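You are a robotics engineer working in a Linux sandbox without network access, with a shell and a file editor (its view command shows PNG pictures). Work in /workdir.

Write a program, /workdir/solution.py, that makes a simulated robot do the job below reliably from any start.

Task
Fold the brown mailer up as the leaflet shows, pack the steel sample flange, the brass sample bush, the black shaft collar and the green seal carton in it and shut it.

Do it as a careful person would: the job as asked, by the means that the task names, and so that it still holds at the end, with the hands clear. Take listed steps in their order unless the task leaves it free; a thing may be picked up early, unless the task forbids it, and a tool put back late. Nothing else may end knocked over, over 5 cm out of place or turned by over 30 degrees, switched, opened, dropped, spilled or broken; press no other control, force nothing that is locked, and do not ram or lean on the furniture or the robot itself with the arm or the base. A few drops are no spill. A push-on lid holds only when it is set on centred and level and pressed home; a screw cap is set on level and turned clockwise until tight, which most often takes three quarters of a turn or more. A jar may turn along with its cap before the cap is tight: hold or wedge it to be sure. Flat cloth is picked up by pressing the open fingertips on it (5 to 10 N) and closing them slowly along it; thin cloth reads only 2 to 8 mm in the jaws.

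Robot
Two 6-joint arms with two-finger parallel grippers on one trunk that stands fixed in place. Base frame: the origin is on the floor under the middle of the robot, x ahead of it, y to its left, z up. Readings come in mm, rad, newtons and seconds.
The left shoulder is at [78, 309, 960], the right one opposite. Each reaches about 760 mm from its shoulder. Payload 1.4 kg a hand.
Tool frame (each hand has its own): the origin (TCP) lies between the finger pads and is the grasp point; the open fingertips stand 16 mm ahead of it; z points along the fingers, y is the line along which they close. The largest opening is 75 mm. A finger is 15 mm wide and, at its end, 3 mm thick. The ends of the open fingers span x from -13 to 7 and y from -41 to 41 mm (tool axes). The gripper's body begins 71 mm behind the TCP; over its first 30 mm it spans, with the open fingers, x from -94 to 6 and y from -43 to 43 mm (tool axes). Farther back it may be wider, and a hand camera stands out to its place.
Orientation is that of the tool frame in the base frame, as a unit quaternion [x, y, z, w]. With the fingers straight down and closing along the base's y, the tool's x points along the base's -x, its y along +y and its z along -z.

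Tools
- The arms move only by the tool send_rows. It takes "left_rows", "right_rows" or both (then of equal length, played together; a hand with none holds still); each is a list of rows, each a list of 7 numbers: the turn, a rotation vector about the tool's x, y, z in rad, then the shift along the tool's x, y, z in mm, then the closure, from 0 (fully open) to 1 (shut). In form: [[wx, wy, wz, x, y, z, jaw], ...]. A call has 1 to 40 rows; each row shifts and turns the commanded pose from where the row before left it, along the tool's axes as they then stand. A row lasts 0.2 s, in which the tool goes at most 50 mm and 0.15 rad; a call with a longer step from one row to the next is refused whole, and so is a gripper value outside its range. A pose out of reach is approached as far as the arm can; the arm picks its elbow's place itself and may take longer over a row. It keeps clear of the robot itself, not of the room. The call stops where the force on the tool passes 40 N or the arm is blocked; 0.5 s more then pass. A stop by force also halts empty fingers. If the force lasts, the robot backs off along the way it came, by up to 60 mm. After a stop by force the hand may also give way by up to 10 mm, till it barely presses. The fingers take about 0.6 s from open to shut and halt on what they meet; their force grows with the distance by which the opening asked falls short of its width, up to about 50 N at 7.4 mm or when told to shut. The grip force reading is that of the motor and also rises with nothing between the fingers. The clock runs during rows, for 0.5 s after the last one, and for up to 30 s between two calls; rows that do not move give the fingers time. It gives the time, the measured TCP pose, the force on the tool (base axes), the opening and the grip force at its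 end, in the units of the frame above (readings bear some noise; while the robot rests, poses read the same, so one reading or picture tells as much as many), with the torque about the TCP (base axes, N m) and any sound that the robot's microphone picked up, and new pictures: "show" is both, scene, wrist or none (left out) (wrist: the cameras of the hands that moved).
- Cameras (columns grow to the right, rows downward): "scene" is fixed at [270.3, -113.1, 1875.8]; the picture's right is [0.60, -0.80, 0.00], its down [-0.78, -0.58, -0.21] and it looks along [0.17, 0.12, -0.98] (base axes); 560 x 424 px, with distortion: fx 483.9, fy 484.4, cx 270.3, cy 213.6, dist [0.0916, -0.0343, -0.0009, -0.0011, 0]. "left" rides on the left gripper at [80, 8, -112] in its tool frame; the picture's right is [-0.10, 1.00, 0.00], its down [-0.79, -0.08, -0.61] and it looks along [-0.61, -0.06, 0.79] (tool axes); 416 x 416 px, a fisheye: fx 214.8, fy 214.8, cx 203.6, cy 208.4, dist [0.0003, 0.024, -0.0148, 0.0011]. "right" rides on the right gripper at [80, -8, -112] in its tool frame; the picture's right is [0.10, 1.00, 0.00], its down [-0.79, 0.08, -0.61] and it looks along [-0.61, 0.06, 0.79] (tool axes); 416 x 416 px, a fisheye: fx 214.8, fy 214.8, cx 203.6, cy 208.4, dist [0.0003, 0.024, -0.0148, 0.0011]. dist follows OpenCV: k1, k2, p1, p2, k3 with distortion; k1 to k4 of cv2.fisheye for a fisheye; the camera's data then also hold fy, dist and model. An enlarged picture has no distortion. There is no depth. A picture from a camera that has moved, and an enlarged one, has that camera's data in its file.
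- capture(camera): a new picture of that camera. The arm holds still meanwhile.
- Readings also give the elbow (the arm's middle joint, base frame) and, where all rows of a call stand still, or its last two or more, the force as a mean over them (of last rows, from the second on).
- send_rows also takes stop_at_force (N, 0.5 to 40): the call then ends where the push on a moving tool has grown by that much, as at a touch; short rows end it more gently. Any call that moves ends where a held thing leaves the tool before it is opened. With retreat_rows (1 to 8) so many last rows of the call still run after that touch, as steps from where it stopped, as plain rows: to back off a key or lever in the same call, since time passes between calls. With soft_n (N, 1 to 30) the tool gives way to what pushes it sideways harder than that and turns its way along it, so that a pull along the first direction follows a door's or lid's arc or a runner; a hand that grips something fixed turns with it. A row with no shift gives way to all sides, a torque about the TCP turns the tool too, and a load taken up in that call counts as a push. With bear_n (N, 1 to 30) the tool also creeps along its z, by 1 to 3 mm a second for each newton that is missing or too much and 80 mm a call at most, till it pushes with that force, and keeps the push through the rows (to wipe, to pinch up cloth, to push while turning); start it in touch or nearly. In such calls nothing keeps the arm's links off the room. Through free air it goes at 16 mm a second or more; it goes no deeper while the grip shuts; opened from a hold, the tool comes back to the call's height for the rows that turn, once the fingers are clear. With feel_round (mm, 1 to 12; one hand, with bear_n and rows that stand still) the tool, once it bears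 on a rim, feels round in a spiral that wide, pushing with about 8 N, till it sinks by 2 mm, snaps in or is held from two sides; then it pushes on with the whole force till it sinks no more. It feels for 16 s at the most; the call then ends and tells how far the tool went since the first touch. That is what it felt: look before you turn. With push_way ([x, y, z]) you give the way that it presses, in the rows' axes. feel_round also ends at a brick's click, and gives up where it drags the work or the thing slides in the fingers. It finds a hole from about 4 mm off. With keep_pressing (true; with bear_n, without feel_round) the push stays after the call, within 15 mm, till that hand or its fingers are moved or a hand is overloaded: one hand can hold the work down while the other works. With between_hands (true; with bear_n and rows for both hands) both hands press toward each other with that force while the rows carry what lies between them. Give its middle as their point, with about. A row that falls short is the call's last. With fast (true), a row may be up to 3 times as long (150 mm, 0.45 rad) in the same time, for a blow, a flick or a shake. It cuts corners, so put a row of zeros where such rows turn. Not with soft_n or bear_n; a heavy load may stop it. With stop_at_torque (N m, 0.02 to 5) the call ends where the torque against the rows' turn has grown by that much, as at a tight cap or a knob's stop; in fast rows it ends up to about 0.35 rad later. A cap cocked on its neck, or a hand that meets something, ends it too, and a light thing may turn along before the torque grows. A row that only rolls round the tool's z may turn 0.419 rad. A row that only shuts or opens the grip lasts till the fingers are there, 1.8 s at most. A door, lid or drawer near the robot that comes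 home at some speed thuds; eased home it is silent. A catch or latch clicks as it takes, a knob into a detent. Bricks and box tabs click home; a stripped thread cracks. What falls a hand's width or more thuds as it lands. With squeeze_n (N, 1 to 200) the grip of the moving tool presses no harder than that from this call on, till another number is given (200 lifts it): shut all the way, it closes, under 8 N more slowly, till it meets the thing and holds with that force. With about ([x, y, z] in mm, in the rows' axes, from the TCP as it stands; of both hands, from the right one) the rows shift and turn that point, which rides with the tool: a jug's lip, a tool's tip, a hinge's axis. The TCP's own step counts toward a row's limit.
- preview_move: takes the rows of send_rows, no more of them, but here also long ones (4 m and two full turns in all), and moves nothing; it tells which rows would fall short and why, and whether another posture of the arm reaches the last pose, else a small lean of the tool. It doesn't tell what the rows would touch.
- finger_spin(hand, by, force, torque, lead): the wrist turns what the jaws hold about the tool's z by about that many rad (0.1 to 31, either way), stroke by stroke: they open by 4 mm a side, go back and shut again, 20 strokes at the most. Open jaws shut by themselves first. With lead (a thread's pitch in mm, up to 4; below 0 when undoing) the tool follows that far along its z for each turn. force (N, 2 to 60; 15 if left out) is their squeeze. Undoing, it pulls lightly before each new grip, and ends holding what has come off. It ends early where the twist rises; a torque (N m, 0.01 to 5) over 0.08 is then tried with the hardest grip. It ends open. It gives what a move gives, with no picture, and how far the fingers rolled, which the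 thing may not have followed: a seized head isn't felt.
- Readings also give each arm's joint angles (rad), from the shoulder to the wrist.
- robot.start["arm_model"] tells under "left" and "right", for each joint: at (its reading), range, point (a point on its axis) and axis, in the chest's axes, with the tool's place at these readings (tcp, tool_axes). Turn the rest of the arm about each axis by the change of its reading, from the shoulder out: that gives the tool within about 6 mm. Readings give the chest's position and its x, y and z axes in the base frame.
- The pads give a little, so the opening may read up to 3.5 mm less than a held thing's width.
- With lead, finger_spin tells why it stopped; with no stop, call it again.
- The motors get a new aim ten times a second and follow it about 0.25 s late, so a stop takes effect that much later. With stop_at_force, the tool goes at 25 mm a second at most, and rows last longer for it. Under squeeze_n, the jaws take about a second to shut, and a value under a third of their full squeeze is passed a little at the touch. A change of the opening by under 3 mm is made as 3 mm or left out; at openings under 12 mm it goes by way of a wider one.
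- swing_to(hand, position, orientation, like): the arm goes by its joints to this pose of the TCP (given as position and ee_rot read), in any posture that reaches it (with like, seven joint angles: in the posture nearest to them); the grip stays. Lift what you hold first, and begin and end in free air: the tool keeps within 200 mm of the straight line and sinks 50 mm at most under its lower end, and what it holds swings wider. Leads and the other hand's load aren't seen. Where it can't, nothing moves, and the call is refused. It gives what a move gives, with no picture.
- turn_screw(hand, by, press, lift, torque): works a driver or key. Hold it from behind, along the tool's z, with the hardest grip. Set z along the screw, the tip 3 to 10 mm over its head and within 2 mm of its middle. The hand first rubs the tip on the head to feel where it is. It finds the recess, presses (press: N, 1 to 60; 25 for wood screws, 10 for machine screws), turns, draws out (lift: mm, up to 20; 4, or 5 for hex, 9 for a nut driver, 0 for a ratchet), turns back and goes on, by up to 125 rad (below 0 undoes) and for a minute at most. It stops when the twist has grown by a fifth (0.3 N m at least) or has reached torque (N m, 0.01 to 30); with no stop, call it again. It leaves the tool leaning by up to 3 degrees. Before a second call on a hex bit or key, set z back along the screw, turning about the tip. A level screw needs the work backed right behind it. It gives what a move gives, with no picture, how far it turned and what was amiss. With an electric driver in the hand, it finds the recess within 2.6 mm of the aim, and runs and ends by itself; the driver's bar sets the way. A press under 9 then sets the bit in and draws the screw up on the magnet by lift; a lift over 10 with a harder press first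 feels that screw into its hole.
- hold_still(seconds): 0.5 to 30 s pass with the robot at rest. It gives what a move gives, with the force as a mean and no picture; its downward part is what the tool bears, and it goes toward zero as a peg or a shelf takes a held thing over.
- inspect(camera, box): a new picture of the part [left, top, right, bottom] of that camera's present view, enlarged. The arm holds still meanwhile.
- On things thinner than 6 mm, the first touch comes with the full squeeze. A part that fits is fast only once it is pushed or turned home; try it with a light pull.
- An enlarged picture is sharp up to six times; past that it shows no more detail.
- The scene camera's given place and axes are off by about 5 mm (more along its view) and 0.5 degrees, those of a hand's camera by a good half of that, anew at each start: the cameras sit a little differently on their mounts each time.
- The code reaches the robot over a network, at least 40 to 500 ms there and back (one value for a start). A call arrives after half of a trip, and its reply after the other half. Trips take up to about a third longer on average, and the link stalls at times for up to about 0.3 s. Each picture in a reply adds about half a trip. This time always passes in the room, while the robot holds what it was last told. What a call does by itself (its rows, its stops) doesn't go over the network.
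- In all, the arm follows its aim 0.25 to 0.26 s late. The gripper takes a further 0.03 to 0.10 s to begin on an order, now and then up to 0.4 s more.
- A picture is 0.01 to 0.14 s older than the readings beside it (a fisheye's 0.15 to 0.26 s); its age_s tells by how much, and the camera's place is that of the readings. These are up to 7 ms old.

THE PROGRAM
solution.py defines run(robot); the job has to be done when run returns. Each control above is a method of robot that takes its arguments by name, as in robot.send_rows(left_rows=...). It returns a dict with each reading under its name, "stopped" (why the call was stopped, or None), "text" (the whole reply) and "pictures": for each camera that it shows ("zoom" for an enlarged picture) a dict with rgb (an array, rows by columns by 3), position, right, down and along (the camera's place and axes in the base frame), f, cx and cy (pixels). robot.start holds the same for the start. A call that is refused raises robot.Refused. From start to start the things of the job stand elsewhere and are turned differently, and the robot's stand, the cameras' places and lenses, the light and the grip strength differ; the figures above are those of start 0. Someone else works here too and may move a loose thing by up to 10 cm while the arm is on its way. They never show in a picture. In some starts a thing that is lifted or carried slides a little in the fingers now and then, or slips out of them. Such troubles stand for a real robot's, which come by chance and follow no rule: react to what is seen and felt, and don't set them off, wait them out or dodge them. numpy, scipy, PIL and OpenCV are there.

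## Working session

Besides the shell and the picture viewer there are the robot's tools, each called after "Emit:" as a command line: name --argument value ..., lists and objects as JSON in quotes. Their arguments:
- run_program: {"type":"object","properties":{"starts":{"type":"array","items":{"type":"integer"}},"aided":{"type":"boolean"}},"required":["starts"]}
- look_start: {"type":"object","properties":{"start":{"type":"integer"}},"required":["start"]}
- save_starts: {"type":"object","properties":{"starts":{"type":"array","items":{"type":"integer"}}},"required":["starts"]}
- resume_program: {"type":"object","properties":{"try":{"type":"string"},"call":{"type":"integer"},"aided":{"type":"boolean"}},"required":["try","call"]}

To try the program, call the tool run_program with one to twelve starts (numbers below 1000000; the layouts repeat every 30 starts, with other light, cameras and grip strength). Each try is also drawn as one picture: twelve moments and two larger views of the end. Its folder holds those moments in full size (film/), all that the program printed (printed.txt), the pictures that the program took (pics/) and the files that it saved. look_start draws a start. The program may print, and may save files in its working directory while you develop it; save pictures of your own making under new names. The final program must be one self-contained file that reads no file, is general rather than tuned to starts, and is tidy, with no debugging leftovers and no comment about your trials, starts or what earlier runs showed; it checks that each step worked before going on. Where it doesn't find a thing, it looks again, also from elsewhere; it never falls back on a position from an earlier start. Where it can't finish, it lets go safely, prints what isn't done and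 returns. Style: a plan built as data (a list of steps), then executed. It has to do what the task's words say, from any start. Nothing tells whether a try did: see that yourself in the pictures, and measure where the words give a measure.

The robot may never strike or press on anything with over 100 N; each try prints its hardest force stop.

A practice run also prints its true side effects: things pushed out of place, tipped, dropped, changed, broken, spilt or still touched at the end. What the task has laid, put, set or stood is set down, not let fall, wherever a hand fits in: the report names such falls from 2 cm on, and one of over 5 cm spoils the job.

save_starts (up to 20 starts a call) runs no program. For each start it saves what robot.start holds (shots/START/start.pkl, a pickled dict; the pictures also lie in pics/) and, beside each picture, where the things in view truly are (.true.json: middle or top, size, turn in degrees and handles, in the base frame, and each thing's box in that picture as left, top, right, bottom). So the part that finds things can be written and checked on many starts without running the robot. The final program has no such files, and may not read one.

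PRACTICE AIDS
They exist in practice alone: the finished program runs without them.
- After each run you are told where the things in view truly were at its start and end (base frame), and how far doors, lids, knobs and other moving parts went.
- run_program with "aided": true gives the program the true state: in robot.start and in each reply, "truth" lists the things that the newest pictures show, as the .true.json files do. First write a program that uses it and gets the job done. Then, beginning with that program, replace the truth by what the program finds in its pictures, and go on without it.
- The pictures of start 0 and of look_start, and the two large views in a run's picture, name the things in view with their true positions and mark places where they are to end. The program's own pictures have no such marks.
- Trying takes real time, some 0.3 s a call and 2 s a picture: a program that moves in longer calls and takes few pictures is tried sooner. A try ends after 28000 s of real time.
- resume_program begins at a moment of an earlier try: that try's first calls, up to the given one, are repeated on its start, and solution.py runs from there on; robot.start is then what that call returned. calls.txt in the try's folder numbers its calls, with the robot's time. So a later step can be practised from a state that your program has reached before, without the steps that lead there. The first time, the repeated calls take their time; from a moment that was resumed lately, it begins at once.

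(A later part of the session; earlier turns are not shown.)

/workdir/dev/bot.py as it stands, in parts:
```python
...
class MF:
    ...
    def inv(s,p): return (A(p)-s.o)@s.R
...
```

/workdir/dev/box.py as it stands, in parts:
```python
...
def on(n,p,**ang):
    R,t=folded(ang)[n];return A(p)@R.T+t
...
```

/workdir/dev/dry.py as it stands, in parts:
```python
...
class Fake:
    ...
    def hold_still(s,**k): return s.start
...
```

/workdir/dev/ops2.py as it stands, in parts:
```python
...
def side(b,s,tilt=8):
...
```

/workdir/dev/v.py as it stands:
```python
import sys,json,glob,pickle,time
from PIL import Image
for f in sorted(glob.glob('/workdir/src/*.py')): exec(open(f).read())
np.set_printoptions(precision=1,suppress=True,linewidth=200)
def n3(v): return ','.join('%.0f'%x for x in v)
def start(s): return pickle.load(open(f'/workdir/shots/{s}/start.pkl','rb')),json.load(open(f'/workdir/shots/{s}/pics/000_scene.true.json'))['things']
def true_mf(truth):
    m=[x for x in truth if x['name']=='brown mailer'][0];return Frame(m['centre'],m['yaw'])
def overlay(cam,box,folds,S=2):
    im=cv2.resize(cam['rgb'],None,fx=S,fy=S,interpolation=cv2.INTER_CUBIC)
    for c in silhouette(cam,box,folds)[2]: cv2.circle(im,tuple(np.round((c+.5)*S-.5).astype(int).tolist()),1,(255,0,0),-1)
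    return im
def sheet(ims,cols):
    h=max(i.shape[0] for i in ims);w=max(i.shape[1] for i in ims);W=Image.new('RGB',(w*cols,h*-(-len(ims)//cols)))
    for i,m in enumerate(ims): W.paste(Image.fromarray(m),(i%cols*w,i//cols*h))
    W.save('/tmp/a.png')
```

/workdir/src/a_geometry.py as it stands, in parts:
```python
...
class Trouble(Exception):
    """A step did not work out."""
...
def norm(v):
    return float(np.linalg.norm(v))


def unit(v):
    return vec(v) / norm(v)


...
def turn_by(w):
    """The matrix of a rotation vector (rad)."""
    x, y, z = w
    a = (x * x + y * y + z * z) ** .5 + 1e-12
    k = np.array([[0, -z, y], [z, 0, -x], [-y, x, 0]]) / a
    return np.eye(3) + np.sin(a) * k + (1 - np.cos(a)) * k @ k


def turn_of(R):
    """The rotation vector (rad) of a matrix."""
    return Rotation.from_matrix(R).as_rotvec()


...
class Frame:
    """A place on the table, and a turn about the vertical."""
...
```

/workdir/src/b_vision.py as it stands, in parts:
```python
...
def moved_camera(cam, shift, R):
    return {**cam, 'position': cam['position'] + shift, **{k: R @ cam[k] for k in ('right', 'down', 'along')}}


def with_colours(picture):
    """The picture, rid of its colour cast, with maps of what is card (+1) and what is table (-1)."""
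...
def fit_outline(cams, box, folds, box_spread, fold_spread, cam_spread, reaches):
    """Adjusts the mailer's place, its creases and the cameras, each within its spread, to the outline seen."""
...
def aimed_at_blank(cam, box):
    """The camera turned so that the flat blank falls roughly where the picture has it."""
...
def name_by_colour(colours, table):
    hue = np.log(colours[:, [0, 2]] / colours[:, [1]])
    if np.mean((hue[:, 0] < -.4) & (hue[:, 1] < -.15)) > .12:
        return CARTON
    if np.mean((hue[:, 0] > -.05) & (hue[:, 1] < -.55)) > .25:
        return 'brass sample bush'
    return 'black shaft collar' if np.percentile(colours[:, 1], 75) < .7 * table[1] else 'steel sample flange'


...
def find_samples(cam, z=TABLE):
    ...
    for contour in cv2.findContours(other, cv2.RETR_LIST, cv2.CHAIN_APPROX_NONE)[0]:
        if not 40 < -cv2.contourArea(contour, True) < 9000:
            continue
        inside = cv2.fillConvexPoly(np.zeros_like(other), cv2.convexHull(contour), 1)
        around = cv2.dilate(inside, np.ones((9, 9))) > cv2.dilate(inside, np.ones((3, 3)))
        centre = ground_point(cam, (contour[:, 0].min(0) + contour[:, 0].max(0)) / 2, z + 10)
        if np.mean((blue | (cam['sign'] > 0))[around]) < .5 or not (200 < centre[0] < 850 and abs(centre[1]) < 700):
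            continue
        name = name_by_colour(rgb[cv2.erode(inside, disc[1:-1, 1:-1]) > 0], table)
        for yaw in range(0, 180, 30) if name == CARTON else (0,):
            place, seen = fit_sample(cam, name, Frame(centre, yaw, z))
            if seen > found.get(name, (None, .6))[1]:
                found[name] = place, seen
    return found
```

```bash
cd /workdir && python3 - <<'E'
s=open('src/b_vision.py').read()
s=s.replace("    if np.mean((hue[:, 0] < -.4) & (hue[:, 1] < -.15)) > .12:","    if np.mean((hue[:, 0] < -.25) & (hue[:, 1] < -.18)) > .1:")
s=s.replace("name_by_colour(rgb[cv2.erode(inside, disc[1:-1, 1:-1]) > 0], table)","name_by_colour(rgb[inside > 0], table)")
open('src/b_vision.py','w').write(s)
E
cat > src/c_motion.py <<'E'

# ---------------------------------------------------------------- the arms

TCP, TIP = vec(0, 0, 0), vec(0, 0, 16)
STIFFNESS = vec(80, 80, 80, 10, 10, 10)                                   # N m / rad
FRICTION = vec((4, 13, 8, 12, 9, 8), (-4, -17, -11, -10, -8, -8)) / 1000  # rad, going up and going down
BACKLASH = np.radians((.15, .07, .05, .07, .06, .06))
# An arm's flaws: joint zeros (degrees), shift of its base, shift and turn of its camera on the mount.
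FLAW_SPREAD = vec(1, .8, .8, 5, 2.5, 2.5, 25, 15, 10, 3, 3, 3, .3, .3, .3)


def jaw_for(opening):
    return 1 - opening / 75


def finger(R, toward, opening):
    """The inner corner, in tool axes, of the fingertip that lies toward that side."""
    return vec(0, np.sign(R[:, 1] @ toward) * opening / 2, 16)


class Aim:
    """A waypoint: the tool's point `at` goes to p, turned R, and pushes with `force`. None keeps what was."""

    def __init__(self, p=None, R=None, opening=None, force=(0, 0, 0), at=TIP):
        self.p, self.R, self.opening, self.force, self.at = p, R, opening, vec(force), at


class Arm:
    """One arm: its kinematics, how it is truly built, and what it was last told."""

    def __init__(self, name, start):
        model, chest = start['arm_model'][name], vec(start['chest position'])
        self.name, self.joints = name, [i for i, axis in enumerate(model['axis']) if norm(axis) > .5]
        self.zero, self.range, self.points = [vec(model[k])[self.joints] for k in ('at', 'range', 'point')]
        self.points = self.points + chest
        self.axes = vec([unit(model['axis'][i]) for i in self.joints])
        self.tool = vec(model['tcp']) + chest, Rotation.from_matrix(vec(model['tool_axes']).T).as_matrix()
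        self.flaws, self.way, self.aim = np.zeros(15), np.zeros(6), Aim()
        self.read(start)
        self.restart()

    def nominal(self, q):
        """TCP, tool axes, and the joints' points and axes, as the readings have them."""
        R, t, points, turns = np.eye(3), np.zeros(3), [], []
        for axis, point, angle in zip(self.axes, self.points, q - self.zero):
            points.append(R @ point + t)
            turns.append(R @ axis)
            r = turn_by(axis * angle)
            R, t = R @ r, t + R @ (point - r @ point)
        return R @ self.tool[0] + t, R @ self.tool[1], vec(points), vec(turns)

    def true(self, q, at=TCP, flaws=None):
        """Where that point of the tool truly is, the tool's axes, and the Jacobian of both."""
        flaws = self.flaws if flaws is None else flaws
        p, R, points, turns = self.nominal(q + np.radians(flaws[:6]))
        p = p + R @ at
        return p + flaws[6:9], R, np.vstack([np.cross(turns, p - points).T, turns.T])

    def solve(self, p, R, at=TCP, seed=vec(.4, .6, 1.6, .7, 1.55, 0), flaws=None):
        """Joint angles for a pose, and the miss in mm and degrees. At a joint's limit the turn gives way."""
        q, low, high = seed.copy(), self.range[:, 0] + .05, self.range[:, 1] - .05
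        for _ in range(40):
            here, turned, J = self.true(q, at, flaws)
            miss = np.r_[p - here, 40 * turn_of(R @ turned.T)]
            J[3:] *= 40
            d = np.linalg.solve(J.T @ J + 4 * np.eye(6), J.T @ miss)
            J[:, (q <= low) & (d < 0) | (q >= high) & (d > 0)] = 0
            d = np.linalg.solve(J.T @ J + 4 * np.eye(6), J.T @ miss)
            q = np.clip(q + d * min(1, .3 / (np.abs(d).max() + 1e-9)), low, high)
            if np.abs(d).max() < 2e-5:
                break
        return q, norm(miss[:3]), np.degrees(norm(miss[3:]) / 40)

    def read(self, reply):
        self.reading = vec(reply[self.name + '_position']), Rotation.from_quat(reply[self.name + '_ee_rot']).as_matrix()
        self.q = vec(reply[self.name + '_joint angles'])[self.joints]
        self.force, self.opening = vec(reply[self.name + '_ft_force']), reply[self.name + '_opening']

    def restart(self):
        """Takes up the pose at which the arm stands; what it is told to hold is then known only roughly."""
        self.told, self.goal, self.doubt = self.reading, self.q - BACKLASH * self.way, 1.
        p, R, _ = self.true(self.goal, self.aim.at)
        self.aim = Aim(p, R, self.opening if self.aim.opening is None else self.aim.opening, at=self.aim.at)

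    def settle(self):
        """In free air, what is left of the miss is an error in the pose thought to be commanded."""
        if self.doubt > .2:
            p, R = self.nominal(self.goal + BACKLASH * self.way)[:2]
            self.told = (self.told[0] + self.doubt * (self.reading[0] - p),
                         turn_by(self.doubt * turn_of(self.reading[1] @ R.T)) @ self.told[1])
            self.doubt /= 1 + self.doubt

    def place(self, at=None):
        """Where a point of the tool has got to."""
        return self.true(self.q - BACKLASH * self.way, self.aim.at if at is None else at)[0]

    def give(self, way):
        """mm per newton by which the aimed point yields along that direction."""
        lever = self.true(self.goal, self.aim.at)[2][:3].T @ way
        return (lever * lever / STIFFNESS).sum() / 1000

    def command(self, q, aim):
        """The pose to ask for so that the soft joints get to q, against their friction and the aim's force."""
        self.way, self.goal = np.where(np.abs(q - self.goal) > 3e-4, np.sign(q - self.goal), self.way), q
        torque = self.true(q, aim.at)[2][:3].T @ aim.force / 1000
        q = q + torque / STIFFNESS + np.abs(self.way) * np.where(self.way > 0, *FRICTION) + BACKLASH * self.way
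        return (*self.nominal(np.clip(q, self.range[:, 0] + .02, self.range[:, 1] - .02))[:2], jaw_for(aim.opening))

    def camera_pose(self, q, mount, flaws):
        p, R, _ = self.true(q, mount + flaws[9:12], flaws)
        return p, R @ turn_by(np.radians(flaws[12:]))

    def camera(self, picture):
        """The hand's picture with the camera where it truly is, and the posture and mount behind that."""
        cam, (p, R) = with_colours(picture), self.reading
        q, mount = self.q - BACKLASH * self.way, R.T @ (cam['position'] - p)
        place, turned = self.camera_pose(q, mount, self.flaws)
        return {**moved_camera(cam, place - cam['position'], turned @ R.T), 'q': q, 'mount': mount, 'axes': turned}

    def camera_slope(self, q, mount):
        """How the camera's place and turn change with each flaw."""
        p, R = self.camera_pose(q, mount, self.flaws)
        poses = [self.camera_pose(q, mount, self.flaws + .05 * e) for e in np.eye(15)]
        return vec([np.r_[a - p, np.degrees(turn_of(b @ R.T))] for a, b in poses]).T / .05

    def learn(self, sights):
        """Fits the flaws to sights (posture, mount, place, axes, covariance). Gives each sight's misfit."""
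        for attempt in range(6):
            info, pull, misfits = np.diag(FLAW_SPREAD ** -2), -self.flaws / FLAW_SPREAD ** 2, []
            for q, mount, p, R, cover in sights:
                place, turned = self.camera_pose(q, mount, self.flaws)
                miss, slope = np.r_[p - place, np.degrees(turn_of(R @ turned.T))], self.camera_slope(q, mount)
                weight = np.linalg.inv(cover + np.diag([.5] * 3 + [.03] * 3))
                misfits.append(miss @ weight @ miss / 6)
                weight /= 1 + misfits[-1] / 2 * (attempt > 1)
                info, pull = info + slope.T @ weight @ slope, pull + slope.T @ weight @ miss
            self.flaws = self.flaws + np.linalg.solve(info, pull)
        return vec(misfits)


class Hands:
    """Both arms, moved by waypoints in true coordinates. Side +1 is the right arm, -1 the left."""

    def __init__(self, robot):
        self.robot, self.heard = robot, ''
        self.arm = {s: Arm(name, robot.start) for s, name in SIDE.items()}

    def go(self, paths, step=30, hold=0, **options):
        """Takes each hand of {side: aims} through its aims along straight lines, both in step."""
        paths = {s: aims if isinstance(aims, list) else [aims] for s, aims in paths.items()}
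        poses = {s: [] for s in paths}
        for i in range(max(map(len, paths.values()))):
            legs, count = {}, 1
            for s, aims in paths.items():
                new, old = aims[min(i, len(aims) - 1)], self.arm[s].aim
                begin = old.p + old.R @ (new.at - old.at)
                new = Aim(begin if new.p is None else new.p, old.R if new.R is None else new.R,
                          old.opening if new.opening is None else new.opening, new.force, new.at)
                legs[s] = begin, old, new, turn_of(new.R @ old.R.T)
                count = max(count, norm(new.p - begin) / step, norm(legs[s][3]) / .11, norm(new.force - old.force) / 4)
            count = int(np.ceil(count))
            for s, (begin, old, new, turn) in legs.items():
                arm = self.arm[s]
                for t in np.arange(1, count + 1) / count:
                    aim = Aim(begin + t * (new.p - begin), turn_by(turn * t) @ old.R,
                              old.opening + t * (new.opening - old.opening), old.force + t * (new.force - old.force), new.at)
                    poses[s].append(arm.command(arm.solve(aim.p, aim.R, aim.at, arm.goal)[0], aim))
                arm.aim = new
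        self.send(poses, hold, **options)

    def swing(self, aims, hold=1, **options):
        """Takes each hand of {side: aim} through free air by its joints."""
        ends = {s: self.arm[s].solve(aim.p, aim.R, aim.at)[0] for s, aim in aims.items()}
        count = 1 + int(max(np.abs((q - self.arm[s].goal) * (1.2, 1.2, 1.2, 1, 1, 1)).max() for s, q in ends.items()) / .1)
        poses = {}
        for s, aim in aims.items():
            arm = self.arm[s]
            arm.aim = Aim(aim.p, aim.R, arm.aim.opening if aim.opening is None else aim.opening, at=aim.at)
            poses[s] = [arm.command(q, arm.aim) for q in np.linspace(arm.goal, ends[s], count + 1)[1:]]
        self.send(poses, hold, **options)
        for s in aims:
            self.arm[s].settle()

    def rows(self, poses):
        """Rows through the poses, and for each row the pose that it heads for."""
        rows, heads, here = {s: [] for s in poses}, [], {s: self.arm[s].told for s in poses}
        for i, goals in enumerate(zip(*poses.values())):
            goals = dict(zip(poses, goals))
            turns = {s: turn_of(here[s][1].T @ goals[s][1]) for s in poses}
            count = 1 + int(max(max(norm(goals[s][0] - here[s][0]) / 49, norm(turns[s]) / .148) for s in poses))
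            heads += [i] * count
            for s, (p, R, jaw) in goals.items():
                for k in range(count):
                    shift = (p - here[s][0]) / count @ here[s][1] @ turn_by(turns[s] * k / count)
                    rows[s].append(np.r_[turns[s] / count, shift, np.clip(jaw, 0, 1)].round(6).tolist())
                here[s] = p, R
        return rows, heads

    def send(self, poses, hold, carrying=False, **options):
        """Plays the poses. Card that slides in the fingers stops a call; unless carrying, the move then goes on."""
        poses = {s: path + path[-1:] * hold for s, path in poses.items()}
        for _ in range(5):
            held = {s: (*arm.told, jaw_for(arm.aim.opening)) for s, arm in self.arm.items()}
            rows, heads = self.rows(poses)
            for first in range(0, len(heads), 40):
                reply = self.robot.send_rows(**{SIDE[s] + '_rows': r[first:first + 40] for s, r in rows.items()}, **options)
                self.take(reply)
                if reply['stopped']:
                    break
            else:
                for s, path in poses.items():
                    self.arm[s].told = path[-1][:2]
                return
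            if carrying or 'left the tool' not in reply['stopped']:
                break
            row = re.search(r'row (\d+)', reply['text'])
            done = heads[min(len(heads) - 1, first + int(row.group(1)) - 1)] if row else 0
            left = heads[-1] + 1 - done
            poses = {s: poses[s][done:] if s in poses else [held[s]] * left for s in self.arm}
            for arm in self.arm.values():
                arm.told, arm.doubt = arm.reading, 1.
        for arm in self.arm.values():
            arm.restart()
        raise Trouble('a move was stopped: ' + reply['stopped'])

    def take(self, reply):
        self.heard += ''.join(re.findall(r'heard:.*', reply['text']))
        for arm in self.arm.values():
            arm.read(reply)

    def wait(self, seconds):
        self.take(self.robot.hold_still(seconds=seconds))

    def picture(self, s):
        return self.arm[s].camera(self.robot.capture(camera=SIDE[s])['pictures'][SIDE[s]])

E
cat > /tmp/t.py <<'E'
exec(open('/workdir/dev/v.py').read())
from multiprocessing import Pool
def one(a):
    s,h=a
    data,tr,am,ch=pickle.load(open(f'/workdir/runs/043_start{s}/cal.pkl','rb'));M=true_mf(tr);M=Frame(M.o[:2]+(9,-7),M.yaw+.5)
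    D=[d for d in data if d[0]==h];arm=Arm(h,{**D[0][2],'arm_model':am,'chest position':ch});S=[];n=[]
    for _,c,r,way,qd,cmd in D:
        arm.read(r);arm.way=way;cam=arm.camera(c)
        f=fit_outline([aimed_at_blank(cam,M) if len(S)<2 else cam],M,{},(.01,.01),{},(10,3),(20,14,9,5,3,3));n.append(f.edges)
        S.append((cam['q'],cam['mount'],f.cams[0]['position'],turn_by(np.radians(f.change[-3:]))@cam['axes'],f.cover[-6:,-6:]));mis=arm.learn(S)
    full=arm.flaws.copy();tips=vec([arm.true(x[0],TIP)[0] for x in S]);o=[]
    for k in(4,7,11):
        e=[]
        for t in range(4):
            arm.flaws=np.zeros(15);arm.learn([S[i] for i in np.random.default_rng(t).permutation(len(S))[:k]]);e.append(vec([arm.true(x[0],TIP)[0] for x in S])-tips)
        o.append(np.sqrt((np.array(e)**2).mean((0,1))))
    return f'{s} {h} n {min(n)}..{max(n)} misfit {np.median(mis):.1f} {mis.max():.1f} {full} {o}'
print('\n'.join(Pool(2).map(one,[(s,h) for s in(19,18,5) for h in('left','right')])))
E
time python3 /tmp/t.py
```

```text
19 left n 139..264 misfit 0.6 38.0 [ -0.9   0.3   0.5  -3.1   0.7   0.8  -4.4 -16.    1.6  -2.9  -1.6   0.7  -0.2  -0.1   0. ] [array([0.5, 0.6, 0.8]), array([0.3, 0.4, 1. ]), array([0.2, 0.2, 0.6])]
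19 right n 56..268 misfit 0.8 519.9 [  1.8  -1.    1.7   6.7   2.5   1.6  45.9 -12.7  -6.8   2.7  -1.9   0.9   0.3  -0.1   0.1] [array([0.7, 1.3, 1.1]), array([0.5, 1. , 1.8]), array([0.5, 0.6, 1. ])]
18 left n 68..295 misfit 0.5 45.0 [-1.1 -0.4  0.6  6.5 -2.  -0.5 35.6 -6.9 -8.5 -1.1  1.1  2.6 -0.1 -0.3 -0. ] [array([0.7, 0.7, 2. ]), array([0.5, 0.4, 0.8]), array([0.2, 0.3, 0.3])]
18 right n 133..311 misfit 0.8 37.7 [ 0.3 -0.2  0.4  1.8  0.5  0.2 18.3 -9.9 -2.7 -5.   2.4  2.8  0.2 -0.1 -0. ] [array([0.8, 0.8, 1.8]), array([0.9, 0.6, 0.8]), array([0.4, 0.4, 0.5])]
5 left n 136..315 misfit 0.4 2.9 [-1.1 -0.2  0.4  3.8 -1.4  3.1 22.6 -8.2 -5.6 -3.   1.1 -1.4  0.2 -0.3 -0.1] [array([0.6, 0.9, 0.8]), array([0.3, 0.6, 0.4]), array([0.2, 0.3, 0.7])]
5 right n 109..281 misfit 0.5 69.4 [ 0.3 -0.2  0.7 -5.5  0.4 -2.1 -8.9 -7.8  2.2 -4.1  1.7  5.2  0.1  0.2 -0.1] [array([0.8, 1.2, 2.6]), array([1. , 0.9, 1.3]), array([0.6, 0.4, 1. ])]
real	0m46.025s
user	1m28.066s
sys	0m0.458s
```

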